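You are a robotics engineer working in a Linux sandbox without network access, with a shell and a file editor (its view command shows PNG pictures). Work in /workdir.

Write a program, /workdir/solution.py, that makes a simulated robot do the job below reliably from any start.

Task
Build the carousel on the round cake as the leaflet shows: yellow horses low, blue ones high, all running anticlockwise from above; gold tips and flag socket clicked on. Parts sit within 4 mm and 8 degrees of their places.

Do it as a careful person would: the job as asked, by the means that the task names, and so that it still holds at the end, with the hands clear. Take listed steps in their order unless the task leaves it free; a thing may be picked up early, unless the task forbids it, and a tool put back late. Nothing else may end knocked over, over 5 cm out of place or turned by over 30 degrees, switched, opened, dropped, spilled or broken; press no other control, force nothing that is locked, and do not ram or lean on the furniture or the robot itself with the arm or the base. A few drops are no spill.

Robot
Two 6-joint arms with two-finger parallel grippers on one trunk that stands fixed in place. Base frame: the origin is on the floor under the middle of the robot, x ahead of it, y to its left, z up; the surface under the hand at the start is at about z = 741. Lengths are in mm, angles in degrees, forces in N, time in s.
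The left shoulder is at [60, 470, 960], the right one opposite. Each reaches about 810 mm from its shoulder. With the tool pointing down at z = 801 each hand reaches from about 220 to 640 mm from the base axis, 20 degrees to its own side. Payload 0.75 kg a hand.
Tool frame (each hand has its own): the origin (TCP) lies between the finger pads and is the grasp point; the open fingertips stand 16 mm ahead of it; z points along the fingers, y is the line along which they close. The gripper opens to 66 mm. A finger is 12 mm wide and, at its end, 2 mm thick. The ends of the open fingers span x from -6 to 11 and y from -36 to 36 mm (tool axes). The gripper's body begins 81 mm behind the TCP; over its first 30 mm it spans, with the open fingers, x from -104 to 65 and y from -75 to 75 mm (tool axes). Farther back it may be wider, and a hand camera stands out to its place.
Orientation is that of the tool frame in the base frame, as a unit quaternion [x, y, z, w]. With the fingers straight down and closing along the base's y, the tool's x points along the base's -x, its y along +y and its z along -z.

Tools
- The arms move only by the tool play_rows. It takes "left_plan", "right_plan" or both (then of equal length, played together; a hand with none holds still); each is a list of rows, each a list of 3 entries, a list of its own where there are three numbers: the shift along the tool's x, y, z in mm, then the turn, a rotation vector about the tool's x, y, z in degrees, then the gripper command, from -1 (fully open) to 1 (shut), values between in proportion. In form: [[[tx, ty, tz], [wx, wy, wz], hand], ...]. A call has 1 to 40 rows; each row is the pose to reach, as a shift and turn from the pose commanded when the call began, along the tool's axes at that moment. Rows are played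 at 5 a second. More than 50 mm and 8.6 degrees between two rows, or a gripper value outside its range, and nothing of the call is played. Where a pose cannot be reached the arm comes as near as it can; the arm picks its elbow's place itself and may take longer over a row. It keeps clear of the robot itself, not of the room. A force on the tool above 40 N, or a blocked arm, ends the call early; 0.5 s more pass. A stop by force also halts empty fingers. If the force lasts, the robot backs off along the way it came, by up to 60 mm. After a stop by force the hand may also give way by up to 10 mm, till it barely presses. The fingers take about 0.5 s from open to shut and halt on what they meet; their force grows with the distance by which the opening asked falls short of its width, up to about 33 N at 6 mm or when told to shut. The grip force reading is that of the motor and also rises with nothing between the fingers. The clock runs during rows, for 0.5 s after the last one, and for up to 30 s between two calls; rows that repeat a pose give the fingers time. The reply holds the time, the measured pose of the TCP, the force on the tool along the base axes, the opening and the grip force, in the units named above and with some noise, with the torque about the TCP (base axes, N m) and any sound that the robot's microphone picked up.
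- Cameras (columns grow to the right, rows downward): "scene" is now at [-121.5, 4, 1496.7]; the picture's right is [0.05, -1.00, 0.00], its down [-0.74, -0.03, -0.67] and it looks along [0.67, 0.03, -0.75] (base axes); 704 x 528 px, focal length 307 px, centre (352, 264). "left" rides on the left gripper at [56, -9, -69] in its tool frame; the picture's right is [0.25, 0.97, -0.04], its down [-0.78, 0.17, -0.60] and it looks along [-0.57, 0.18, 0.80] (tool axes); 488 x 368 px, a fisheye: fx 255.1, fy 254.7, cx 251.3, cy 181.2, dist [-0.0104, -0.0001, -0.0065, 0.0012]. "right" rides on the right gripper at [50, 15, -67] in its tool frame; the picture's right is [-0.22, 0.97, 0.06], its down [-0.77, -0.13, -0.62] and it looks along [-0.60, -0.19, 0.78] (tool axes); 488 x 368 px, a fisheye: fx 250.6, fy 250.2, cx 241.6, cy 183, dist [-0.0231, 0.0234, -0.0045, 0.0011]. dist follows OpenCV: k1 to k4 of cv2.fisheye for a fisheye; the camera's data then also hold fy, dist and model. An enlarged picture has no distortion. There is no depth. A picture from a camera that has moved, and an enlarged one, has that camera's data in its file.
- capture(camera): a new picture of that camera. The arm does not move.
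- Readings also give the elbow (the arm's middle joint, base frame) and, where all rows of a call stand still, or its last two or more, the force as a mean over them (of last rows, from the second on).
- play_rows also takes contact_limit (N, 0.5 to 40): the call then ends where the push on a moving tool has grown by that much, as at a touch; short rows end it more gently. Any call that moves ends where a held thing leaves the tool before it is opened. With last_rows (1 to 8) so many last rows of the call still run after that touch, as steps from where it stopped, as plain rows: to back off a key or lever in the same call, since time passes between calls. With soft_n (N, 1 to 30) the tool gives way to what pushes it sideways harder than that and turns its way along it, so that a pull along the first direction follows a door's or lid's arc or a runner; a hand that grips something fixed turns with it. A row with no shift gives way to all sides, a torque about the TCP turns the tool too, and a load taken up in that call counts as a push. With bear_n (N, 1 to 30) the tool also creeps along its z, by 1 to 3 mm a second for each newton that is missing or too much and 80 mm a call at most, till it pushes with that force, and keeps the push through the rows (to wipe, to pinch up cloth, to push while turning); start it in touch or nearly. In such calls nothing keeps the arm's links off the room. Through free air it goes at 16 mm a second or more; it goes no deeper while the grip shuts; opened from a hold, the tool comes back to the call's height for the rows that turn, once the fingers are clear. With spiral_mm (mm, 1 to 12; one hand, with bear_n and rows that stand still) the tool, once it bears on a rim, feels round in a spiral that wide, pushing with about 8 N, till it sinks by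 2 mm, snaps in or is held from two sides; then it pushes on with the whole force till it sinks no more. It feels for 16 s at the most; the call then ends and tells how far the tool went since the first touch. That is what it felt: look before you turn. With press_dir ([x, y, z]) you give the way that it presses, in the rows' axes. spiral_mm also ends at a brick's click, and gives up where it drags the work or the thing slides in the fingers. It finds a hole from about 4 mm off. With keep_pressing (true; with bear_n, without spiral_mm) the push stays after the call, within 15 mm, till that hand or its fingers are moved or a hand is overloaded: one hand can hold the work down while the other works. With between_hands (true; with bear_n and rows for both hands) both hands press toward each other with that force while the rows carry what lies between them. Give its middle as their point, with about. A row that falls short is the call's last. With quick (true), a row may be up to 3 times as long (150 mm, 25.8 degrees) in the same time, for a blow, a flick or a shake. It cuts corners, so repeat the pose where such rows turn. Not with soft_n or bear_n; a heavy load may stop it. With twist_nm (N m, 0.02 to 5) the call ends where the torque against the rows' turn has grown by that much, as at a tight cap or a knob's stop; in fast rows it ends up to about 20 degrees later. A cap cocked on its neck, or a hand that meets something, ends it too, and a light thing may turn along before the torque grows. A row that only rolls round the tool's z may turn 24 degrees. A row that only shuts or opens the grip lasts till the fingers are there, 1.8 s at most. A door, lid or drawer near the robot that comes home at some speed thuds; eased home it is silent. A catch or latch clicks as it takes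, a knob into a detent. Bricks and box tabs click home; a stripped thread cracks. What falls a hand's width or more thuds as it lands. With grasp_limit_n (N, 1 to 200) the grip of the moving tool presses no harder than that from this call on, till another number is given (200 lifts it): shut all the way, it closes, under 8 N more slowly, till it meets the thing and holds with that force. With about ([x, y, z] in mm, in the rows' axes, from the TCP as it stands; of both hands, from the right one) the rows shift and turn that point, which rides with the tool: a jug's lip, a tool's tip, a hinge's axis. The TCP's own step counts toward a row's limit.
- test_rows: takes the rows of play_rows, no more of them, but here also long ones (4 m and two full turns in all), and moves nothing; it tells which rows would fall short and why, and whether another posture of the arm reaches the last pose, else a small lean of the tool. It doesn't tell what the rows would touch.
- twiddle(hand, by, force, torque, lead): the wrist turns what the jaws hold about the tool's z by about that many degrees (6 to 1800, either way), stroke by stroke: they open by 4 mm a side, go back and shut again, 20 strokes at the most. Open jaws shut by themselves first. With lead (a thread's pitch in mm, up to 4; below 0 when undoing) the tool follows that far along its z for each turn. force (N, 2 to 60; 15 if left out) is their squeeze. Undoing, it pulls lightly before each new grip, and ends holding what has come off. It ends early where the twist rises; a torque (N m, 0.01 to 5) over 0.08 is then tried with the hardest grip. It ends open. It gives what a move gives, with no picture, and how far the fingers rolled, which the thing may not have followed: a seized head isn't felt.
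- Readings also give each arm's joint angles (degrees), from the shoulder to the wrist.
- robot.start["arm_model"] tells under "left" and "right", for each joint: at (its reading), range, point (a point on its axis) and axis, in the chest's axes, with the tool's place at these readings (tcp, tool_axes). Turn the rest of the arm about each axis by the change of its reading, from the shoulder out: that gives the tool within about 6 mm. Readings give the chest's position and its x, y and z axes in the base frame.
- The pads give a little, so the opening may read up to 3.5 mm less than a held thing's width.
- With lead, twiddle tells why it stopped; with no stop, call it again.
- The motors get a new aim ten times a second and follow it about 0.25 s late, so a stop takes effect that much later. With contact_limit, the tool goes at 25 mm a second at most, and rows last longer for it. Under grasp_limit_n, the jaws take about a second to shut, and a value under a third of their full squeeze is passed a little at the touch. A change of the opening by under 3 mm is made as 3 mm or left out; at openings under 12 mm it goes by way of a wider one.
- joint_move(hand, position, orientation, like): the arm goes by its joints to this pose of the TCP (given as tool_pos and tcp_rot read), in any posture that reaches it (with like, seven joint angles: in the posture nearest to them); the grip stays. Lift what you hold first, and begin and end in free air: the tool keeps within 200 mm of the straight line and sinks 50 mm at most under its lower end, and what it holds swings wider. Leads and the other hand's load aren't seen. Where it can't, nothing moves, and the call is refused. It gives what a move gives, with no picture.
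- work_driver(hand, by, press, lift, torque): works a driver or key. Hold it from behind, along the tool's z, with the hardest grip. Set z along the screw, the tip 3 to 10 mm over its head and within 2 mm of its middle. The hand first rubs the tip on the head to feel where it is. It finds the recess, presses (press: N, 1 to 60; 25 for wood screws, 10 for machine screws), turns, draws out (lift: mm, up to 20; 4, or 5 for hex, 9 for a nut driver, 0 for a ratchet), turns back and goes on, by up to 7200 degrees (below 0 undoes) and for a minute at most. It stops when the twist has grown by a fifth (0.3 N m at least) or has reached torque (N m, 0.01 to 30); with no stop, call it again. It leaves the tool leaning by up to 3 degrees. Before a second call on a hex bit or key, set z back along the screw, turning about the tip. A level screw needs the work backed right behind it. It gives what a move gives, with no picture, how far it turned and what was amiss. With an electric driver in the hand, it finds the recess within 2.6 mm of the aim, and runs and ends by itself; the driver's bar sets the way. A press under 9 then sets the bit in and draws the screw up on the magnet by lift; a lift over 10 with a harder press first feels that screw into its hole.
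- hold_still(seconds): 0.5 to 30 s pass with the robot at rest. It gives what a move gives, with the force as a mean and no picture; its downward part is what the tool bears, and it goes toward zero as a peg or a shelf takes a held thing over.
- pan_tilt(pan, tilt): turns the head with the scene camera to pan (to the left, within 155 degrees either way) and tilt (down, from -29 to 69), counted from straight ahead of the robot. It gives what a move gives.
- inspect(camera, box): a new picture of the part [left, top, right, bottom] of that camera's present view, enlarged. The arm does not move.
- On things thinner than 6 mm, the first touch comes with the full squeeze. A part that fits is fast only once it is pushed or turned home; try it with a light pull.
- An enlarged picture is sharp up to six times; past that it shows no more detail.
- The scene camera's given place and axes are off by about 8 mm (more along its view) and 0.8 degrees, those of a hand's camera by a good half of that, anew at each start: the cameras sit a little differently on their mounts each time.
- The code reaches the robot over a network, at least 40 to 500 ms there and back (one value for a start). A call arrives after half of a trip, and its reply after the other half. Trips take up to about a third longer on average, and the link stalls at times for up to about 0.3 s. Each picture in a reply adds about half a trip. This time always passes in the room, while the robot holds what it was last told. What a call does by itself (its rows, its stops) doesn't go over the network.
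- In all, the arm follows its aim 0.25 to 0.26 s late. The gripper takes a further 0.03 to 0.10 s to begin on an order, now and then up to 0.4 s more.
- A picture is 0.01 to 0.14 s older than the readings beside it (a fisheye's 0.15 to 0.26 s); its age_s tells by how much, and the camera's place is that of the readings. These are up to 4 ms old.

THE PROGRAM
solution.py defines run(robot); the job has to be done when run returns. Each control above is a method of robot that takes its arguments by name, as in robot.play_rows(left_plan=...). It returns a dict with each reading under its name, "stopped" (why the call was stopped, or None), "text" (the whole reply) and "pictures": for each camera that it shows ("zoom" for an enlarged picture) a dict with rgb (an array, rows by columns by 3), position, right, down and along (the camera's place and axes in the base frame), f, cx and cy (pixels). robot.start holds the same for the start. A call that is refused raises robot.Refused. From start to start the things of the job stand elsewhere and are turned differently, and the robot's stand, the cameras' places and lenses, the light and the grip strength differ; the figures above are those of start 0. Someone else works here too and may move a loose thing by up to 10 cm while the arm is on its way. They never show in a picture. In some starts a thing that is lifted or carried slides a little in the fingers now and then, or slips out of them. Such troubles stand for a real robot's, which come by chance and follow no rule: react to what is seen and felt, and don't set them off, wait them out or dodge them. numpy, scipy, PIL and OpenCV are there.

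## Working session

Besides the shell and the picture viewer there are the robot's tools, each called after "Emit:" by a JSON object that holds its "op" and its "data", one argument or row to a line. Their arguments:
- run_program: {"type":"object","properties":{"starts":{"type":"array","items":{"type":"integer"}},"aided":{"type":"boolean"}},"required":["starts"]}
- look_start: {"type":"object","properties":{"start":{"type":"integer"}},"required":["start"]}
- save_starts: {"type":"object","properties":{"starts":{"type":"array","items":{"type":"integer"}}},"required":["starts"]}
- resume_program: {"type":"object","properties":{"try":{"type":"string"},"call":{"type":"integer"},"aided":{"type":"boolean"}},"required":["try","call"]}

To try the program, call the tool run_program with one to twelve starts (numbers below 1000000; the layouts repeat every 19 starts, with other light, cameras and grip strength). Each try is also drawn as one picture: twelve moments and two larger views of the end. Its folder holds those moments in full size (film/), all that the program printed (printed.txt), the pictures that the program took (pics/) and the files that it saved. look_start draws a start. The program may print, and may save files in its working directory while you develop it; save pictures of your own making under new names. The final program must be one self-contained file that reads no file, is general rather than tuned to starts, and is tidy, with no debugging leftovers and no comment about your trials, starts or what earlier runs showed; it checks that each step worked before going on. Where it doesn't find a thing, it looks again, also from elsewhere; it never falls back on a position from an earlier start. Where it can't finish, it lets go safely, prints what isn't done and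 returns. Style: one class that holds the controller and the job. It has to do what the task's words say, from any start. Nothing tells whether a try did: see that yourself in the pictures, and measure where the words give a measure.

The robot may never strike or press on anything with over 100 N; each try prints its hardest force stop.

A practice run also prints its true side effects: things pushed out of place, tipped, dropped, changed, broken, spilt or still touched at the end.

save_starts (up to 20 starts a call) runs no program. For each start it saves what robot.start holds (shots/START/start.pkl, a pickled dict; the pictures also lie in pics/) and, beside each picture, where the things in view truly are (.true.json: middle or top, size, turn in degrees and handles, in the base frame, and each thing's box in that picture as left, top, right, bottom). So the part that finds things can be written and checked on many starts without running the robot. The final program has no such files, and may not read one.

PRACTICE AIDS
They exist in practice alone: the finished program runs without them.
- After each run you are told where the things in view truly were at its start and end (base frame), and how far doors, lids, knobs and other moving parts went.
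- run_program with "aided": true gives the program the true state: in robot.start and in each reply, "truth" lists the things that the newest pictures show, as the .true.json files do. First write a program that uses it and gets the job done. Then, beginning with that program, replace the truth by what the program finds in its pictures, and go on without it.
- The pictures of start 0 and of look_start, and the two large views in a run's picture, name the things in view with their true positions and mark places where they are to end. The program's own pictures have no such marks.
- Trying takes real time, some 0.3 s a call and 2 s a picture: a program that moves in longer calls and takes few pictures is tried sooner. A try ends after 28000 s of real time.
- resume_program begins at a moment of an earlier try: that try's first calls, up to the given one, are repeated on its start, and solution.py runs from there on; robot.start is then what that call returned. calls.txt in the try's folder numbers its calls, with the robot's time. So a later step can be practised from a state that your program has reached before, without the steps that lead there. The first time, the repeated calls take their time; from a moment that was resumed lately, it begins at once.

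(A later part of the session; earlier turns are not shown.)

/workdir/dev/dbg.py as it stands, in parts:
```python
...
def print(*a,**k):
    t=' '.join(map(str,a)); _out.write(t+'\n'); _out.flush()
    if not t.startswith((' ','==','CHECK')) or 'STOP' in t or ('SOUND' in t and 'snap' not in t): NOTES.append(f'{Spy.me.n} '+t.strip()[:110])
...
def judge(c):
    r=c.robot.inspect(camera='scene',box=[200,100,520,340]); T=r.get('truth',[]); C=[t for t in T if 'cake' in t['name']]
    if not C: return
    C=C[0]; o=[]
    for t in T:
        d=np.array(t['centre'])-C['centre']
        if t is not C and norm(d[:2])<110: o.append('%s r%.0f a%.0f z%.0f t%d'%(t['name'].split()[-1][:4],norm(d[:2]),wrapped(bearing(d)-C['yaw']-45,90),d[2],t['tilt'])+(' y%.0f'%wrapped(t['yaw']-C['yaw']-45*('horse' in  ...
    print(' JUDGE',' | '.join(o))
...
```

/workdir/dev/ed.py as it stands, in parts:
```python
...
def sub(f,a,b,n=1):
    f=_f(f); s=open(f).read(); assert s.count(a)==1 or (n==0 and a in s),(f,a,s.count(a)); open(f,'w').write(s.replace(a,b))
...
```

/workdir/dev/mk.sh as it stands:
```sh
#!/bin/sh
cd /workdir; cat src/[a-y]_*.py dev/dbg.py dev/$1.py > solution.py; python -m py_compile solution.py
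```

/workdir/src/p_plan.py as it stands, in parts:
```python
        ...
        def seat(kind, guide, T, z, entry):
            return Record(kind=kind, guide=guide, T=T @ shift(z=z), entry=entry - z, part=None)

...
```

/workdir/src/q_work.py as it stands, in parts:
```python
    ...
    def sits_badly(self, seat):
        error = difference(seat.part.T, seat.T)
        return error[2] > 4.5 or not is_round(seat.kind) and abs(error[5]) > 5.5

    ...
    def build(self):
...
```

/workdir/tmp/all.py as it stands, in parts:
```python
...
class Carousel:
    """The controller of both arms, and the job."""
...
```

```bash
cd /workdir; cat src/m_ctl.py; cat dev/dbg.py; cat src/z_run.py
```

```text
class Carousel:
    """The controller of both arms, and the job."""

    def __init__(self, robot):
        self.robot = robot
        self.arms = [Record(hand=hand, flaws=np.zeros(len(FLAW_SPREAD)), trim=np.zeros(6), friction=0.9 * FRICTION,
                            bias=np.zeros(6), grip=-1.0, held=None, grasp=None, hold=None) for hand in HANDS]
        self.lenses = dict(robot.start["pictures"])
        self.balance = dict.fromkeys(self.lenses, 1.0)
        self.scale, self.clicked, self.setbacks, self.last_hold = 1.02, False, 0, Record(cost=0)
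        self.parts, self.lost, self.seats = [], [], []
        self.take_readings(robot.start)
        for arm in self.arms:
            arm.mount = inv(arm.T) @ camera_pose(self.lenses[arm.hand])

    # ------------------------------------------------------------ moving

    def take_readings(self, reply):
        """Notes where the arms are; the joint angles are sharpened with the reading of the tool's pose."""
        self.reply = reply
        self.clicked |= any(sound in str(reply.get("heard")) for sound in ("snap", "click"))
        weights = np.repeat([1 / 0.3, 1 / 0.07], 3)
        for arm in self.arms:
            q = np.delete(reply[f"{arm.hand}_joint angles"], 2) * JOINT_SIGN[arm.hand]
            T = pose(Rotation.from_quat(reply[f"{arm.hand}_tcp_rot"]).as_matrix(), reply[f"{arm.hand}_tool_pos"])
            J = jacobian(arm.hand, q) * weights[:, None]
            arm.q = q + np.linalg.solve(J.T @ J + np.eye(6) / 0.035 ** 2, J.T @ (weights * difference(T, tool_pose(arm.hand, q))))
            arm.T = nudged(true_pose(arm.hand, arm.q, arm.flaws), arm.bias)
            arm.opening = reply[f"{arm.hand}_grip_width"]
            if arm.held:
                arm.held.T = arm.T @ arm.grasp

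    @staticmethod
    def reading_for(arm, T):
        """The joint readings at which the tool truly has the pose T."""
        q = joints_for(arm.hand, T) - arm.flaws[:6]
        for _ in range(3):
            J = jacobian(arm.hand, q)
            q = q + np.linalg.solve(J.T @ J + 0.002 * np.eye(6), J.T @ difference(T, true_pose(arm.hand, q, arm.flaws)))
        return q

    def play(self, arm, commands, **options):
        """Plays joint commands as rows, dividing the long ones."""
        path = [arm.command]
        for command in commands:
            lengths = [(jacobian(arm.hand, q) @ (command - path[-1])).reshape(2, 3) for q in np.linspace(path[-1], command, 5)]
            path.extend(np.linspace(path[-1], command, int((norm(lengths, axis=2) / [36, 6.5]).max()) + 2)[1:])
        for first in range(1, len(path), 40):
            batch = path[first:first + 40]
            back = inv(tool_pose(arm.hand, arm.command))
            steps = [difference(back @ tool_pose(arm.hand, q), np.eye(4)) for q in batch]
            rows = [[step[:3].tolist(), step[3:].tolist(), arm.grip] for step in steps]
            self.take_readings(self.robot.play_rows(**{f"{arm.hand}_plan": rows}, **options))
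            arm.command = arm.q if self.reply["stopped"] else batch[-1]
            if arm.held and (arm.opening < arm.least_opening or "left the tool" in str(self.reply["stopped"])):
                part, arm.held = arm.held, None
                self.lose(part)
                self.open_to(arm, arm.hold.width + 10)
                raise RuntimeError(f"the {part.kind} slipped out of the fingers")
            require(not self.reply["stopped"], self.reply["stopped"])

    @staticmethod
    def command_for(arm, q, direction):
        """The command that brings the joints to q against their sag and their friction; the shoulder's grows with its load."""
        droop = sag(arm.hand, q)
        return q - droop + arm.trim + arm.friction * direction * [1, 0.26 + 0.64 * abs(droop[1]), 1, 1, 1, 1]

    def glide(self, arm, postures):
        """Runs through the postures without stopping."""
        commands = [self.command_for(arm, goal, np.clip((goal - q) / 0.1, -1, 1)) for q, goal in zip([arm.q, *postures], postures)]
        self.play(arm, commands + 2 * commands[-1:])

    def step(self, arm, T, learn=True, stride=6.0):
        """A straight move to the pose T. What is left over teaches the controller the joints' sag and friction."""
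        way = difference(T, arm.T)
        count = max(2, int(max(norm(way[:3]) / stride, norm(way[3:]) / 3)) + 1)
        postures = [arm.q] + [self.reading_for(arm, nudged(nudged(arm.T, way * k / count), -arm.bias)) for k in range(1, count + 1)]
        commands = []
        for k, q in enumerate(postures[1:]):
            direction = np.clip((q - postures[max(k - 5, 0)]) / [0.05, 0.08, 0.14, 0.14, 0.14, 0.2], -1, 1)
            commands.append(self.command_for(arm, q, direction))
        self.play(arm, commands + 2 * commands[-1:])
        if learn:
            short = np.clip(postures[-1] - arm.q, -0.5, 0.5)
            arm.trim = np.clip(arm.trim + 0.2 * short, -0.6, 0.6)
            arm.friction = np.clip(arm.friction + 0.08 * short * direction, 0.5 * FRICTION, 1.5 * FRICTION)

    def press(self, arm):
        """Pushes straight down, harder and harder until something clicks, and lets up again."""
        start, J, across = arm.q, jacobian(arm.hand, arm.q)[:3], np.zeros(2)
        for force in range(6, 34, 3):
            drift = J[:2] @ (arm.q - start)
            if self.clicked or norm(drift) > 8 or norm(self.reply[f"{arm.hand}_contact_force"]) > 35:
                break
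            across = np.clip(across - 0.8 * drift, -5, 5)
            command = start - sag(arm.hand, start) + np.degrees([*across, -force] @ J) / 1000 / STIFFNESS
            self.play(arm, [(arm.command + command) / 2] + [command] * 3)
        self.play(arm, np.linspace(arm.command, arm.q - sag(arm.hand, arm.q), 5))

    def park(self, arm):
        T = tool_pose(arm.hand, PARKED)
        self.take_readings(self.robot.joint_move(
            hand=arm.hand, position=T[:3, 3].tolist(), orientation=Rotation.from_matrix(T[:3, :3]).as_quat().tolist(),
            like=np.insert(PARKED * JOINT_SIGN[arm.hand], 2, 0).tolist()))
        arm.command = PARKED

    def open_to(self, arm, opening, **options):
        before, arm.grip = arm.grip, float(np.clip(1 - opening / 33, -1, 1))
        if arm.grip != before:
            self.play(arm, [arm.command] * 4, **options)

    # ------------------------------------------------------------ cameras

    def camera(self, arm):
        return arm.T @ arm.mount if arm else self.scene_camera

    def shoot(self, arm, points, border):
        """An enlarged view of the points and so many mm around them, by an arm's camera or (None) the head's."""
        name, T = arm.hand if arm else "scene", self.camera(arm)
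        lens = self.lenses[name]
        X = apply(inv(T), np.reshape(points, (-1, 3)))
        off_axis = np.arctan2(norm(X[:, :2], axis=1), X[:, 2])
        X, off_axis = X[off_axis < 1], off_axis[off_axis < 1]
        if len(X) == 0:
            return None
        pixels = [lens["cx"], lens["cy"]] + lens["f"] * unit(X[:, :2]) * (off_axis if arm else np.tan(off_axis))[:, None]
        pad = lens["f"] * border / norm(X, axis=1, keepdims=True)
        size, aspect = np.array(lens["rgb"].shape[1::-1]), np.array([1, 1] if arm else [4 / 3, 1])
        low, high = np.clip([(pixels - pad).min(0), (pixels + pad).max(0)], 0, size)
        half = aspect * np.clip(((high - low) / aspect).max(), size[0] / aspect[0] / 6, size[1] - 2) / 2
        middle = np.clip((low + high) / 2, half + 0.5, size - half - 0.5)
        picture = self.robot.inspect(camera=name, box=np.r_[middle - half, middle + half].tolist())["pictures"]["zoom"]
        return make_view(picture, T, self.balance[name])

    def observe(self, eyes, bodies, freedoms, points, border):
        """Fits the bodies to new pictures of the points, and learns from them where the hands are.

        Gives the quality of each body's outline in each picture."""
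        views = [self.shoot(eye, points, border) for eye in eyes]
        hands = [self.hand_body(arm) for arm in self.arms]
        freedoms = freedoms + [freedom([view], view.T, 0.3, 0) for eye, view in zip(eyes, views) if view and not eye]
        for arm, hand in zip(self.arms, hands):
            riders = [arm.held] + [view for eye, view in zip(eyes, views) if eye is arm]
            freedoms.append(freedom([hand, *filter(None, riders)], arm.T, 1.0, 0.25))
        pairs = [(view, body) for body in bodies for view in views if view]
        traces, _ = fit_outlines(pairs, freedoms, [self.cake, *self.boards, *self.pegs, *self.parts, *hands])
        for arm, hand in zip(self.arms, hands):
            arm.T, arm.bias = hand.T, difference(hand.T, true_pose(arm.hand, arm.q, arm.flaws))
            if arm.held:
                arm.grasp = inv(arm.T) @ arm.held.T
        for trace in traces:
            # A pole looks the same all along, so its end has to fit as well.
            end = trace.weights[trace.points[:, 2] < 2.5]
            if trace.body.pieces is self.shapes["pole"] and len(end) > 2:
                trace.quality = min(trace.quality, end.mean() + 0.1)
        qualities = iter(trace.quality for trace in traces)
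        return np.array([[next(qualities) if view else 0.0 for view in views] for _ in bodies])

    @staticmethod
    def looking(arm, target, azimuth, dip, distance, roll=0):
        """The tool pose from which the hand's camera sees the target clear of the fingers."""
        along = circle(np.cos(np.radians(dip)), -np.sin(np.radians(dip)), azimuth)
        axes = frame(along, -UP) @ turn("z", roll) @ frame([-0.35, 0, 0.94], [1, 0, 0]).T
        return shift(*target - distance * along) @ axes @ shift(*-arm.mount[:3, 3])

    # ------------------------------------------------------------ calibration

    def search_cake(self):
        """Tries the greenest spots on the table until one shows the cake's holes."""
        wide = make_view(self.robot.capture(camera="scene")["pictures"]["scene"], self.scene_camera)
        places = patch(330, 6) + [520, 0, 812]
        green = -band_mean(sample(wide.tones[..., 0], project(wide, places)), -6, 95, 6)
        peaks = green == ndimage.maximum_filter(green, 21)
        for place in places[peaks][np.argsort(-green[peaks])][:4]:
            for border in (150, 190):
                sight = sight_cake(self.shoot(None, place - 10 * UP, border), shift(*place), self.scale)
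                if sight:
                    return sight
        return None

    def set_balance(self, name, sight):
        """White balance from the cake's mint, where that is not overexposed."""
        near_side = bearing(apply(inv(sight.cake), sight.view.T[:3, 3])) + np.linspace(-50, 50, 60)
        mint = np.r_[circle(np.array([[30], [45], [78]]), 0.0, np.arange(0, 360, 6)), [circle(97, -46, near_side)]]
        rgb = sample(sight.view.rgb, project(sight.view, apply(sight.cake, mint * self.scale)))
        brightest = rgb.max(2)
        tones = np.median(tones_of(rgb[brightest <= max(250, np.percentile(brightest, 10))]), 0)
        self.balance[name] = self.balance[name] * np.exp([-0.26 - tones[0], 0, -0.02 - tones[1]])

    def sight_fingers(self, arm, opening):
        self.open_to(arm, opening)
        view = self.shoot(arm, apply(arm.T, [(2, -opening / 2, 8), (2, opening / 2, 8)]), 22)
        return view, Record(T=np.eye(4), pieces=finger_shape(arm.opening))

    @staticmethod
    def find_mount(arm, pairs):
        """Fits the camera's place on the hand to the fingers: each view makes a guess, and the fingertips in all views judge it."""
        views = [view for view, _ in pairs]

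        def fitted(some, start, mm):
            for view in views:
                view.T = start
            fit_outlines(some, [freedom(views, start, mm, 0.15)], [])
            traces = [trace_outline(view, fingers, [], [], False) for view, fingers in pairs]
            tips = np.concatenate([trace.weights[trace.points[:, 2] > -5] for trace in traces] + [[0]])
            return Record(mount=views[0].T, quality=tips.mean())

        guess = max((fitted([pair], arm.mount, mm) for pair, mm in product(pairs, (3, 6))), key=lambda fit: fit.quality)
        best = fitted(pairs, guess.mount, 0.2)
        require(best.quality > 0.6, f"the {arm.hand} camera does not see the fingers")
        arm.mount = best.mount
        return best.quality

    def solve_calibration(self, sights):
        """Finds the cake's pose and size, the head camera's pose and the arms' flaws that explain all sights."""
        count = len(FLAW_SPREAD)
        spread = np.r_[50, 50, 50, 10, 0.025, 6, 6, 6, 0.6, 0.6, 0.6, FLAW_SPREAD, FLAW_SPREAD]
        rough = shift(*sights[0].cake[:3, 3]) @ turn("z", bearing(sights[0].cake[:, 0]))

        def unpack(x):
            x = x * spread
            return (nudged(rough, np.r_[x[:3], 0, 0, x[3]]), 1.02 + x[4], nudged(sights[0].view.T, x[5:11]),
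                    dict(zip(HANDS, x[11:].reshape(2, count))))

        def misfit(sight, state, play=0):
            cake, scale, head, flaws = state
            arm = sight.arm
            T = true_pose(arm.hand, sight.q + play, flaws[arm.hand]) @ arm.mount if arm else head
            return (project(sight.view, apply(cake, sight.points * scale), T) - sight.pixels).ravel()

        def misfits(x):
            state = unpack(x)
            return np.concatenate([W @ misfit(sight, state) for W, sight in zip(whiteners, sights)] + [x])

        first, whiteners = unpack(np.zeros(len(spread))), []
        for sight in sights:
            J = np.array([misfit(sight, first, play) - misfit(sight, first) for play in np.diag(JOINT_PLAY)])
            whiteners.append(inv(np.linalg.cholesky(J.T @ J + 0.13 ** 2 * np.eye(J.shape[1]))))
        self.cake.T, self.scale, self.scene_camera, flaws = unpack(
            least_squares(misfits, np.zeros(len(spread)), loss="soft_l1", f_scale=3, ftol=1e-4).x)
        for arm in self.arms:
            arm.flaws = flaws[arm.hand]
        self.take_readings(self.reply)

    def calibrate(self):
        """Looks at the cake with the head and, from many postures, with each hand."""
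        for arm in self.arms:
            self.park(arm)
        for pan, tilt in ((0, 50), (6, 46), (-6, 54)):
            self.robot.pan_tilt(pan=pan, tilt=tilt)
            self.scene_camera = camera_pose(self.robot.capture(camera="scene")["pictures"]["scene"])
            sights = [self.search_cake()]
            if sights[0]:
                break
        else:
            raise RuntimeError("the cake was not found")
        sights[0].arm = None
        self.set_balance("scene", sights[0])
        self.cake = Record(T=shift(*sights[0].cake[:3, 3]) @ turn("z", bearing(sights[0].cake[:, 0])))
        middle = self.cake.T[:3, 3]
        for arm, side in zip(self.arms, (-1, 1)):
            fingers, before = [], len(sights)
            for swing, dip, distance, roll in CALIBRATION_VIEWS:
                T = self.looking(arm, middle, bearing(middle - SHOULDER[arm.hand]) + side * swing, dip, distance, side * roll)
                q = joints_for(arm.hand, T)
                if joint_room(q) < 0:
                    continue
                self.glide(arm, [q])
                fingers.append(self.sight_fingers(arm, (20, 66, 40)[len(fingers) % 3]))
                self.open_to(arm, 66)
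                sight = sight_cake(self.shoot(arm, middle - 20 * UP, 145), self.cake.T, self.scale)
                if sight:
                    sight.arm, sight.q = arm, arm.q
                    sights.append(sight)
            require(len(sights) >= before + 4, f"the {arm.hand} camera does not see the cake")
            self.find_mount(arm, fingers)
            self.set_balance(arm.hand, sights[before])
            self.glide(arm, [PARKED])
        still_there = find_marks(self.shoot(None, middle - 10 * UP, 150), sights[0].cake, self.scale)[0]
        require(len(still_there) >= 0.7 * len(sights[0].points), "the cake was moved while it was measured")
        self.solve_calibration(sights)


# ======== development wrapper
import pickle, time, traceback
np.set_printoptions(precision=2,suppress=True,linewidth=200)
LOG=[]
import builtins; _out=open('debug.txt','w'); NOTES=[]
def print(*a,**k):
    t=' '.join(map(str,a)); _out.write(t+'\n'); _out.flush()
    if not t.startswith((' ','==','CHECK')) or 'STOP' in t or ('SOUND' in t and 'snap' not in t): NOTES.append(f'{Spy.me.n} '+t.strip()[:110])
def keep(tag,**k):
    if tag=='fit': pickle.dump(k,open('fit_%04d.pkl'%k['n'],'ab'))
    else: LOG.append((tag,k))
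def thing(r,name): return [t for t in r['truth'] if name in t['name']]
class Spy:
    def __init__(s,robot): s.r=robot; s.start=robot.start; s.Refused=robot.Refused; s.n=0; s.last=None; Spy.me=s
    def __getattr__(s,name):
        def f(**k):
            s.n+=1; r=getattr(s.r,name)(**k)
            if r.get('pictures'): s.last=r
            if getattr(Spy,'yaw',0) and name in('play_rows',): watch_yaw(s,s.r.inspect(camera='scene',box=[200,100,520,340]) if Spy.yaw==2 else r)
            for ln in r['text'].splitlines():
                if any(w in ln.lower() for w in('sound','heard')): print('  SOUND',s.n,ln[:150])
            if r.get('stopped'): print('  STOP',s.n,r['stopped'])
            return r
        return f
def watch_yaw(s,r):
    H=sorted(thing(r,'horse'),key=lambda t:t['centre'][0]+2*t['centre'][1]); y=[t['yaw'] for t in H]
    if y!=getattr(s,'ys',0): s.ys=y; print('   yaw',s.n,[f.name for f in traceback.extract_stack()[-8:-3] if f.name not in('w','_play','play')][-3:],y,[t['yaw'] for t in sorted(thing(r,'carousel pole'),key=lambda t:t['centre'][0]+2*t['centre'][1])])
def run(robot):
    try:
        if robot.start['t']>1: c=Carousel.__new__(Carousel); c.robot=Spy(robot)
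        else: c=Carousel(Spy(robot))
        experiment(c)
    except Exception: print(' '+traceback.format_exc()); print(traceback.format_exc().splitlines()[-1])
    finally: pickle.dump(LOG,open('log.pkl','wb')); open('notes.txt','w').write('\n'.join(NOTES)+'\n'); builtins.print(len(NOTES),'notes')
_mv=make_view
def make_view(picture,T,balance=1.0):
    v=_mv(picture,T,balance); v.raw=dict(jpg=cv2.imencode('.jpg',np.asarray(picture['rgb'],np.uint8),[1,97,7,0x111111])[1],f=picture['f'],cx=picture['cx'],cy=picture['cy']); v.balance=balance; return v
def pv(v): return (v.raw,v.T.copy(),v.balance)

_fo=fit_outlines
def fit_outlines(pairs,freedoms,others,**k):
    if not getattr(Spy,'log',0) or __import__('sys')._getframe(1).f_code.co_name!='observe': return _fo(pairs,freedoms,others,**k)
    vs={id(v):v for v,_ in pairs}; st=[(v,v.rgb,v.tones) for v in vs.values()]
    for v in vs.values(): v.rgb=v.tones=None
    keep('fit',n=Spy.me.n,blob=pickle.dumps((pairs,freedoms,others,k)))
    for v,a,b in st: v.rgb,v.tones=a,b
    return _fo(pairs,freedoms,others,**k)
def checkpoint(c,tag):
    pickle.dump({k:v for k,v in c.__dict__.items() if k!='robot'},open(f'state_{c.robot.n}.pkl','wb')); print('CHECKPOINT',tag,c.robot.n,c.reply['t'])
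def restore(c,run,n):
    c.__dict__.update(pickle.load(open(f'/workdir/runs/{run}/state_{n}.pkl','rb'))); c.storeys=c.seats[:13],c.seats[13:]; c.robot.n=n; q=[a.T for a in c.arms]; c.take_readings(c.robot.start); print('replay differs',[norm(a.T[:3,3]-T[:3,3]).round(2) for a,T in zip(c.arms,q)])
def truth(c,name,near):
    t=thing(c.robot.last,name); t=t and min(t,key=lambda t:norm(np.array(t['centre'])-near)); return t and (t['centre'],t['tilt'],t['yaw'],t['foot_top_z'])
def mid(c,p): return apply(p.T,(c.skins[p.kind].min(0)+c.skins[p.kind].max(0))/2)
def lean(T): return np.degrees(T[:2,2])

_pl=Carousel.play
def _play(c,arm,commands,**o):
    q0,c0=arm.q,arm.command; r=_pl(c,arm,commands,**o)
    keep('play',n=c.robot.n,h=arm.hand,q0=q0,c0=c0,cmd=np.array(commands),q=arm.q,trim=arm.trim,fr=arm.friction,held=arm.held and arm.held.kind,by=traceback.extract_stack()[-2].name,F=c.reply[arm.hand+'_contact_force'],M=c.reply[arm.hand+'_ft_torque'],w=arm.opening,text=c.reply['text']); return r
Carousel.play=_play
def refresh(c):
    parts=c.parts; c.build_models(); c.parts=parts; old=c.seats; c.list_seats()
    for a,b in zip(old,c.seats): b.part=a.part
    for p in parts: p.pieces=c.shapes[p.kind]
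def after(name):
    def deco(g):
        f=getattr(Carousel,name)
        def w(c,*a,**k):
            t=time.process_time(); r=f(c,*a,**k); c._cpu=time.process_time()-t; g(c,r,*a,**k); return r
        setattr(Carousel,name,w)
    return deco
@after('observe')
def _(c,r,*a): c.qualities=r
@after('choose')
def _(c,r,seat): print('==',c.robot.n,seat.kind,r[1].arm.hand,'cost %.1f'%r[1].cost,'tilt',round(np.degrees(np.arctan2(-r[1].hold.T[2,0],-r[1].hold.T[2,2]))),'at',r[0].T[:3,3].round(),'cpu %.1f'%c._cpu)
@after('survey')
def _(c,r,*a):
    m={k:c.missing(k) for k in KIT if c.missing(k)}
    if m or c._cpu>8: print(' survey',c.robot.n,m,'cpu %.1f'%c._cpu)
@after('lose')
def _(c,r,p): print('lose',p.kind,p.T[:3,3].round(),traceback.extract_stack()[-3].name)
@after('adopt')
def _(c,r,cands,most):
    if c.lost:
        for p in sorted(cands,key=lambda p:-p.merit)[:4]: print('spot' if any(p is q for q in c.parts) else '  cand',p.kind,p.T[:3,3].round(),'up %.1f like %.2f q %.2f merit %.2f'%(p.T[2,2],p.likeness,p.quality,p.merit))
@after('search')
def _(c,r,kind): print('search',kind,'missing',c.missing(kind),'cpu %.1f'%c._cpu)
@after('look_at_part')
def _(c,r,arm,p): print('  p',c.robot.n,p.T[:3,3].round(1),arm.bias.round(1),c.qualities.ravel().round(2))
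@after('look_in_hand')
def _(c,r,arm): print(' took' if r else 'UNSEEN',c.robot.n,arm.opening,difference(arm.grasp@arm.hold.T@PAD,PAD).round(1),c.qualities.ravel().round(2))
@after('look_at_joint')
def _(c,r,seat,reach): print('  j',c.robot.n,r.round(1),lean(reach.arm.held.T).round(1),c.qualities.ravel().round(1),difference(reach.arm.grasp@reach.arm.hold.T@PAD,PAD).round(1),'g%.1f'%norm((c.top_of(seat.guide.part)-seat.T[:3,3])[:2]))
@after('press')
def _(c,r,arm): print('  press',c.robot.n,c.clicked,' '.join('%d,%d,%d@%.1f'%(*k['F'],tool_pose(arm.hand,k['q'])[2,3]%100) for t,k in LOG[-11:] if t=='play' and k['by']=='press'))
@after('check_seat')
def _(c,r,seat): p=seat.part; print('  end',c.robot.n,difference(p.T,seat.T).round(1),c.qualities.ravel().round(1),'truth' in c.robot.last and truth(c,p.kind.split()[-1],mid(c,p)))
@after('find_boards')
def _(c,r): print(' boards' if not c.seats else 'BOARDS',c.robot.n,[(b.T[:2,3].round(),round(b.quality,2)) for b in c.boards])
@after('view_boards')
def _(c,r): print('  vb',*[round(trace_outline(v,b,[c.cake,*c.parts],[],False).quality/b.quality,2) for v,b in zip(r,c.boards)])
@after('measure_cake')
def _(c,r,rough):
    if r.count<7 or rough is not c.cake.T: print('cake',r.count,difference(r.T,c.cake.T).round(1))
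@after('correct')
def _(c,r,seat): print('corrected',seat.kind)
@after('turn_horse')
def _(c,r,seat): print('turned',seat.kind,difference(seat.part.T,seat.T).round(1),c.qualities.round(2),'truth' in c.robot.last and truth(c,'horse',mid(c,seat.part)))
@after('review')
def _(c,r,seats):
    for s,q in zip(seats,c.qualities): print('BAD' if c.sits_badly(s) else '  rev',s.kind,difference(s.part.T,s.T).round(1),q.round(1))
@after('put_down')
def _(c,r,arm,T): print('  down',c.robot.n,arm.T[:3,3].round())
@after('prepare')
def _(c,r): Spy.log=1; checkpoint(c,'ready')
@after('fill')
def _(c,r,seat):
    if getattr(Spy,'cp',0)!=c.robot.n: Spy.cp=c.robot.n; checkpoint(c,seat.kind)
def judge(c):
    r=c.robot.inspect(camera='scene',box=[200,100,520,340]); T=r.get('truth',[]); C=[t for t in T if 'cake' in t['name']]
    if not C: return
    C=C[0]; o=[]
    for t in T:
        d=np.array(t['centre'])-C['centre']
        if t is not C and norm(d[:2])<110: o.append('%s r%.0f a%.0f z%.0f t%d'%(t['name'].split()[-1][:4],norm(d[:2]),wrapped(bearing(d)-C['yaw']-45,90),d[2],t['tilt'])+(' y%.0f'%wrapped(t['yaw']-C['yaw']-45*('horse' in t['name']),90) if t['name'].split()[-1] in('horse','flag','canopy') else ''))
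    print(' JUDGE',' | '.join(o))
_fm=Carousel.find_mount
def _fm2(arm,pairs):
    g=arm.mount; t=time.process_time(); q=_fm(arm,pairs); print(' mount',arm.hand,'%.2f'%q,difference(arm.mount,g).round(1),'cpu %.1f'%(time.process_time()-t))
Carousel.find_mount=staticmethod(_fm2)
@after('solve_calibration')
def _(c,r,sights): print(' calib',len(sights),c.scale,[a.flaws[15:18].round(1) for a in c.arms],c.balance)

def run(robot):
    Carousel(robot).build()
```

```bash
cd /workdir; cat src/p_plan.py; cat src/f_holds.py; cat dev/ed.py; ls dev | tr '\n' ' '
```

```text
    # ------------------------------------------------------------ planning

    def height(self, kind):
        return 2 * self.middles[kind][2]

    def list_seats(self):
        """The places of all parts in the leaflet's order; each rests on or in the guide."""
        def seat(kind, guide, T, z, entry):
            return Record(kind=kind, guide=guide, T=T @ shift(z=z), entry=entry - z, part=None)

        def hole(T, *pieces):
            return Record(part=Record(T=T, pieces=resized(pieces, self.scale)))

        centre = self.cake.T
        spots = [centre @ turn("z", 90 * k) @ shift(POLE_CIRCLE * self.scale) @ turn("z", 90) for k in range(4)]
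        spots.sort(key=lambda T: -norm(T[:3, 3] - SHOULDER["left"]))
        # The flag points 45 degrees clockwise of a blue horse; either pair may be blue, so it is laid toward the right arm.
        toward = [pose(T[:3, :3], centre[:3, 3]) @ turn("z", -90) for T in spots]
        first = max((0, 1), key=lambda k: abs((toward[k] @ turn("z", -45))[:3, 0] @ (centre[:3, 3] - SHOULDER["right"])))
        blue, to_blue = (first, 3 - first), toward[first]
        pole_top = self.height("pole") - HOLE_DEPTH * self.scale
        pin_top = self.height("column") - HOLE_DEPTH * self.scale
        column = seat("column", hole(centre, bore(7.95, 0)), centre, -HOLE_DEPTH * self.scale, 0)
        poles = [seat("pole", hole(T, bore(3.15, 0), bore(5.8, 0, "white")), T, -HOLE_DEPTH * self.scale, 0) for T in spots]
        spacers = [seat("tall spacer" if k in blue else "short spacer", poles[k], spots[k], 0, pole_top) for k in range(4)]
        horses = [seat("blue horse" if k in blue else "yellow horse", poles[k], spots[k], self.height(spacers[k].kind), pole_top)
                  for k in sorted(range(4), key=blue.count)]
        canopy = seat("canopy", column, to_blue, CANOPY_LEVEL * self.scale, pin_top)
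        tips = [seat("tip", pole, T, pole_top - TIP_DEPTH * self.scale, pole_top) for pole, T in zip(poles, spots)]
        socket = seat("socket", column, centre, pin_top - SOCKET_DEPTH * self.scale, pin_top)
        top = pin_top - socket.entry + self.height("socket")
        flag = seat("flag", socket, to_blue @ turn("z", -45), top - FLAG_DEPTH * self.scale, top)
        self.storeys = [column, *poles, *spacers, *horses], [canopy, *tips, socket, flag]
        self.seats = [*self.storeys[0], *self.storeys[1]]

    def ease(self, arm, T, hold, site):
        """The cost of having the open hand at the pose T: the less room, the more."""
        room = joint_room(joints_for(arm.hand, T)) if T[2, 2] < 0.1 and abs(T[2, 1]) < 0.3 else -1
        if room < 0:
            return np.inf
        palm = clearance(site.maps.palm, apply(T, arm.palm_skin))
        if palm < 4.5:
            return np.inf
        fingers = clearance(site.maps.fingers, apply(T, np.r_[self.finger_points(hold.width), self.finger_points(hold.width + 10)]))
        room = min(room, joint_room(joints_for(arm.hand, shift(z=site.rise) @ T)))
        if fingers < 1.5 or room < 0:
            return np.inf
        return 5 / fingers + 12 / palm + 10 / (room + 3)

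    def maps(self, *touched):
        return Record(palm=self.space(), fingers=self.space(touched, True))

    def site_of_part(self, part, maps=None):
        """A site is where a hand takes or leaves a part: in any of the poses, coming down from so far above."""
        either_way_up = part.tumbled and part.kind.split()[-1] in ("pole", "spacer") and not is_upright(part.T)
        ends = [part.T] + [part.T @ shift(z=self.height(part.kind)) @ turn("x", 180)] * either_way_up
        return Record(poses=[T for end in ends for T in alike_poses(part.kind, end)], rise=HOVER, drops=(0,),
                      maps=maps or self.maps(part), mark=self.middle(part), blind_cost=4)

    def site_of_seat(self, seat):
        """What slides freely into its seat may be let go early; what is pressed has to be seen well."""
        poses = alike_poses(seat.kind, seat.T) + [seat.T @ turn("z", 180)] * (seat.kind == "flag")
        drops = np.arange(0, seat.entry - 12, 6) if seat.kind.split()[-1] in ("pole", "spacer", "horse") else (0,)
        return Record(poses=poses, rise=seat.entry + 15, drops=drops, maps=self.maps(seat.guide.part),
                      mark=self.top_of(seat.guide.part), blind_cost=20 if seat.kind in CLICKED else 7)

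    def is_blind(self, arm, T, site):
        """Whether the part or something else hides the site's mark from the hand's camera, on the way down to the pose T."""
        eye = (shift(z=site.rise - 15) @ T @ arm.mount)[:3, 3]
        return unit(eye - site.mark)[2] > 0.93 or clearance(site.maps.fingers, np.linspace(site.mark, eye, 30)[6:]) < 3

    def best_reach(self, arm, hold, site):
        """The cheapest of a site's poses for this hold: its cost, the pose, and how far above it the hand has to stop."""
        best = Record(arm=arm, hold=hold, cost=np.inf)
        for T in site.poses:
            if self.ease(arm, shift(z=site.drops[-1]) @ T @ hold.T, hold, site) < best.cost:
                for drop in site.drops:
                    cost = drop / 10 + (drop / 35) ** 3
                    if cost > best.cost:
                        break
                    cost += self.ease(arm, shift(z=drop) @ T @ hold.T, hold, site)
                    blind = cost < best.cost and self.is_blind(arm, T @ hold.T, site)
                    if cost + blind * site.blind_cost < best.cost:
                        best.cost, best.T, best.drop, best.blind = cost + blind * site.blind_cost, T, drop, blind
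        best.cost += hold.cost / 2
        return best

    def reaches(self, kind, site):
        """For each arm and each hold, the best way to reach a part at the site."""
        return [self.best_reach(arm, hold, site) for arm in self.arms for hold in self.holds[kind]]

    def costs(self, kind, sites):
        return np.array([[reach.cost for reach in self.reaches(kind, site)] for site in sites])

    def free_spots(self, part):
        """Roomy level spots on the boards and on the table between them, rather those that both arms reach.

        Spots along the edges of the boards are added, since there a hand can come in low."""
        heights = height_map(without(self.parts, part) + self.pegs + self.lost[-3:], self.ground)
        corners = np.concatenate([cells_of(apply(board.T, board.pieces[0].points)) for board in self.boards])
        between = cv2.fillConvexPoly(np.zeros(MAP_SIZE, np.uint8), cv2.convexHull(np.int32(corners[:, ::-1])), 1)
        level = (heights < np.minimum(self.floor, self.levels[-1]) + 0.5) & (ndimage.morphological_gradient(heights, 3) < 0.5)
        room = ndimage.distance_transform_edt(level) * CELL * between
        places = np.moveaxis(np.indices(MAP_SIZE), 0, -1) * CELL + MAP_CORNER
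        far = np.max([norm(places - shoulder[:2], axis=2) for shoulder in SHOULDER.values()], 0)
        merit = (np.minimum(room, 25 if is_round(part.kind) else 45) + 60 - far / 25) * (room > 14)
        spots = []
        while len(spots) < 8 and merit.max() > 0:
            cell = np.unravel_index(merit.argmax(), merit.shape)
            spots.append(np.r_[places[cell], self.floor[cell]])
            merit[norm(places - places[cell], axis=2) < 70] = 0
        rim = (BOARD_SHAPE[0].points.max(0) * self.scale - [15, 15, 0]) * np.clip(circle(1.5, 0, range(0, 360, 30)), -1, 1)
        edges = np.concatenate([apply(board.T, rim) for board in self.boards])
        return spots + [spot for spot in edges if room[tuple(cells_of(spot))] > 10 and self.height(part.kind) < 38]

    def stages(self, part, at_seat):
        """Sites at which a part can be put down for another hold, each with the cost of the way on to the seat.

        at_seat holds each hold's cost at the seat; the same with such stops on the way is given too."""
        maps, sites = self.maps(part), []
        rests = self.rests(part.kind, False, 20)
        if part.kind in STICKS or not is_upright(part.T):
            rests += self.rests(part.kind, True, 45)
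        for spot, rest in product(self.free_spots(part), rests):
            T = shift(*spot - apply(rest, self.middles[part.kind]) * [1, 1, 0]) @ rest
            points = apply(T, self.skins[part.kind]) + 0.5 * UP
            under = self.ground[tuple(cells_of(points + 4 * unit(points - spot)).T)]
            if np.ptp(under) < 1 and clearance(maps.fingers, points) >= 6:
                sites.append(self.site_of_part(self.new_part(part.kind, T), maps))
        if not sites:
            return [], at_seat
        to_take = to_leave = self.costs(part.kind, sites)
        for site in sites:
            site.drops = (0, 4, 10, 20)
        if part.kind in STICKS:
            to_leave = np.minimum(to_take, self.costs(part.kind, sites) + 20)
        onward = at_seat
        for _ in range(3):
            from_sites = (to_take + onward).min(1) + 10
            onward = np.minimum(at_seat, (to_leave + from_sites[:, None]).min(0))
        for site, cost in zip(sites, from_sites):
            site.onward = cost
        return sites, onward

    def choose(self, seat):
        """The loose part for a seat and the way to take it, such that its fellows suit the other seats."""
        parts = self.loose(seat.kind)
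        require(parts, f"no {seat.kind} was found")
        seats = [other for other in self.seats if other.kind == seat.kind and not other.part][:len(parts)]
        takes = [self.reaches(seat.kind, self.site_of_part(part)) for part in parts]
        at_parts = np.array([[reach.cost for reach in row] for row in takes])
        at_seats = self.costs(seat.kind, map(self.site_of_seat, seats))
        k = linear_sum_assignment(np.minimum((at_seats[:, None] + at_parts).min(2), 60))[1][0]
        totals = at_parts[k] + at_seats[0]
        if totals.min() > 16:
            k = k if at_parts[k].min() < np.inf else at_parts.min(1).argmin()
            totals = at_parts[k] + self.stages(parts[k], at_seats[0])[1]
        require(totals.min() < np.inf, f"no hand can bring the {seat.kind} to its place")
        return parts[k], takes[k][totals.argmin()]

    def lookout(self, arm, target, radius, tool_poses, dip):
        """The posture from which a hand sees round the target best, past the other hand at these poses.

        After a setback the choice is varied. Gives None if there is no such posture."""
        worker, maps, chance = self.other(arm), self.space(), np.random.default_rng(self.setbacks)
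        worker_postures = [joints_for(worker.hand, T) for T in tool_poses] + [worker.q]
        blockers = [part for part in self.parts if part is not worker.held and norm((part.T[:3, 3] - target)[:2]) > radius + 4]
        lookalikes = [part.T[:3, 3] - target for part in blockers if part.kind == "pole" and part.seated]
        blockers += [Record(T=T, pieces=self.hand_body(worker).pieces) for T in tool_poses[:1]]
        points = target + np.concatenate([circle(radius, z, range(0, 360, 60)) for z in (-4, 2, 8)])
        options = []
        for swing, slope, distance in product(range(-60, 61, 15), (12, 22, 32, 44, 56), radius + np.array([150, 190, 240, 300])):
            azimuth = bearing(target - SHOULDER[arm.hand]) + swing
            T = self.looking(arm, target, azimuth, slope, distance)
            q = joints_for(arm.hand, T)
            if joint_room(q) > 2:
                cost = abs(swing) / 150 + ((slope - dip) / 25) ** 2 + distance / 150 + min(self.setbacks, 3) * chance.random()
                cost += sum(4 * np.cos(np.radians(azimuth - bearing(target - (W @ worker.mount)[:3, 3]))) ** 4 for W in tool_poses[:1])
                cost += 5 * any(abs(circle(1, 0, azimuth + 90) @ pole) < 16 for pole in lookalikes)
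                options.append(Record(cost=cost, T=T, q=q))
        best = Record(cost=np.inf, q=None)
        for option in sorted(options, key=lambda option: option.cost):
            if (option.cost < best.cost and clearance(maps, apply(option.T, np.r_[arm.palm_skin, self.finger_points(66)])) > 10
                    and all(self.gap_between_arms(arm, option.q, q) > ARM_GAP for q in worker_postures)):
                option.cost += 8 * hidden((option.T @ arm.mount)[:3, 3], points, blockers).mean()
                best = min(best, option, key=lambda choice: choice.cost)
        return best.q


# ---------------------------------------------------------------- how the parts are held, and where they go

PAD, FINGERTIP = shift(2.5, 0, 9), 16
TILTS = (-30, -15, 0, 15, 25, 32, 38, 44, 50, 55, 60, 66)
HORSE_HOLDS = [(x, z, 12.3, (0, 180)) for x, z in ((0, 22), (-10, 21), (12, 24))]
# Where the pads take a part: x, height, its width there, and the azimuths from which the fingers may come.
HOLDS = {"column": [(0, 108, 27, [0])], "pole": [(0, z, 5.7, [0]) for z in (112, 133)],
         "short spacer": [(0, 11, 16.2, [0])], "tall spacer": [(0, 25, 16.2, [0])],
         "yellow horse": HORSE_HOLDS, "blue horse": HORSE_HOLDS, "canopy": [(0, 37, 26.6, range(0, 360, 10))],
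         "tip": [(0, 11, 15.1, [0])], "socket": [(0, 26, 17, [0])], "flag": [(0, 45, 4.5, (0, 180))]}
# The same for a part that lies on its side, and how far the fingertips may then reach past that point.
LYING_TILTS = (-75, -60, -45, 45, 60, 75, 90)
LYING_HORSE_HOLD = (-5, 19, 48, (90, 270), 4)
LYING_HOLDS = {"column": (0, 100, 27, [0], 7), "pole": (0, 95, 5.7, [0], 3), "short spacer": (0, 7, 16.2, [0], 6),
               "tall spacer": (0, 22, 16.2, [0], 6), "yellow horse": LYING_HORSE_HOLD, "blue horse": LYING_HORSE_HOLD,
               "tip": (0, 7, 15.1, [0], 6), "socket": (0, 23, 17, [0], 7), "flag": (2, 43.2, 19, (90, 270), 2.5)}
# Under the canopy, the open fingers come in almost level, round a horse's tail or nose: the point, the azimuth, the tilt.
HORSE_FORKS = [((x, 0, 13), azimuth - np.sign(x) * slant, tilt)
               for (x, azimuth), slant, tilt in product(((-29, 0), (25, 180)), range(0, 34, 3), range(55, 81, 5))]
STICKS, CLICKED = ("column", "pole", "flag"), ("tip", "socket")
SQUEEZE = {"canopy": 4.5, "tip": 40, "socket": 40}
HOVER, FORK_RUN, GUIDE_PLAY = 45, 60, 7
HOLE_DEPTH, CANOPY_LEVEL, TIP_DEPTH, SOCKET_DEPTH, FLAG_DEPTH = 33.4, 91.4, 8.2, 11.0, 15.2


def tool_at(x, z, azimuth, tilt, depth):
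    """The tool's pose in a part's frame, with the fingertips so deep past a point."""
    return shift(x, 0, z) @ turn("z", azimuth) @ turn("y", 180 - tilt) @ shift(-PAD[0, 3], 0, depth - FINGERTIP)


def holds_of(kind, scale):
    """All ways to hold a part, each with the tool's pose in the part's frame."""
    def hold(x, z, width, azimuth, tilt, depth, cost):
        return Record(T=tool_at(x * scale, z * scale, azimuth, tilt, depth), width=width * scale,
                      cost=cost + ((tilt - 40) / 25) ** 2 / (1 + cost // 4))

    holds = [hold(x, z, width, azimuth, tilt, FINGERTIP - PAD[2, 3], 0.3 * rank)
             for rank, (x, z, width, azimuths) in enumerate(HOLDS[kind]) for azimuth, tilt in product(azimuths, TILTS)]
    if kind in LYING_HOLDS:
        x, z, width, azimuths, depth = LYING_HOLDS[kind]
        holds += [hold(x, z, width, azimuth, tilt, depth, 24) for azimuth, tilt in product(azimuths, LYING_TILTS)]
    return holds


def is_upright(T):
    return abs(T[2, 2]) > 0.95


def alike_poses(kind, T):
    """The poses in which a part looks the same as in T."""
    return [T @ turn("z", yaw) for yaw in range(0, 360, 180 if kind == "canopy" else 10 if is_round(kind) else 360)]

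import os; os.chdir('/workdir/src')
import glob
def _f(f): return glob.glob(f+'_*.py')[0] if len(f)==1 else f
def sub(f,a,b,n=1):
    f=_f(f); s=open(f).read(); assert s.count(a)==1 or (n==0 and a in s),(f,a,s.count(a)); open(f,'w').write(s.replace(a,b))
def between(f,a,b,new):
    f=_f(f); s=open(f).read(); i=s.index(a); j=s.index(b,i+1) if b else len(s); open(f,'w').write(s[:i]+new+s[j:])
a1.py a2.py c1.py c2.py c3.py c4.py c5.py c6.py c7.py cp.py dbg.py e1.py e2.py e3.py e4.py e5.py ed.py ev.py f1.py f2.py f3.py f4.py f5.py f6.py g1.py g2.py g3.py hy.py js.py k1.py k10.py k11.py k12.py k13.py k14.py k15.py k16.py k17.py k18.py k19.py k2.py k20.py k21.py k22.py k23.py k24.py k3.py k4.py k5.py k6.py k7.py k8.py k9.py kin0.py mk.sh mont.py p1.py pl.py q1.py q2.py q3.py q4.py q5.py q6.py q7.py q8.py rep.sh s1.py sf.py sm.py t1.py t10.py t12.py t2.py t3.py t4.py t5.py t6.py t7.py t8.py t9.py trial.py u.py v1.py v2.py vz.py w.py x1.py x10.py x2.py x3.py x4.py x5.py x6.py x7.py x8.py x9.py xa.py xd.py 
```

```bash
cd /workdir/dev; cat > e1.py <<'E'
from ed import *
sub('q',"return error[2] > 4.5 or not","return error[2] > (4.5 if seat.is_fast else 2.5) or not")
E
python e1.py; cd /workdir/dev
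cat > xf.py <<'E'
def experiment(c):
    force=int(round(abs(c.robot.start['left_tool_pos'][0]+c.robot.start['right_tool_pos'][1])*10))%3==0
    if force:
        print('FORCED flag hand-over')
        sos,br=Carousel.site_of_seat,Carousel.best_reach
        def s2(c,seat): s=sos(c,seat); s.flag=seat.kind=='flag'; return s
        def b2(c,arm,hold,site):
            if getattr(site,'flag',0) and arm.hand=='right': return Record(arm=arm,hold=hold,cost=np.inf)
            return br(c,arm,hold,site)
        Carousel.site_of_seat,Carousel.best_reach=s2,b2
    c.build(); judge(c); print('DONE',sum(bool(s.part) for s in c.seats),c.reply['t'])
E
sh mk.sh xf; grep -n "is_fast\|tumbled" /workdir/src/*.py | cut -c1-170
```

```text
/workdir/src/o_survey.py:5:        return Record(kind=kind, pieces=self.shapes[kind], T=T, mouth=mouth, seated=False, tumbled=False, askew=False)
/workdir/src/o_survey.py:128:                part.T, part.tumbled = shift(*on_level(view, centre + moved, floor + offset[2]) - offset) @ rest, lying
/workdir/src/p_plan.py:56:        either_way_up = part.tumbled and part.kind.split()[-1] in ("pole", "spacer") and not is_upright(part.T)
/workdir/src/q_work.py:252:        part.seated, seat.part, seat.checked, seat.is_fast = True, part, False, self.clicked or seat.kind not in CLICKED
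/workdir/src/q_work.py:285:        return error[2] > (4.5 if seat.is_fast else 2.5) or not is_round(seat.kind) and abs(error[5]) > 5.5
/workdir/src/q_work.py:300:                seat.is_fast |= self.clicked
/workdir/src/q_work.py:465:                  + [f"a {seat.kind} has not clicked on" for seat in fitted if not seat.is_fast])
```

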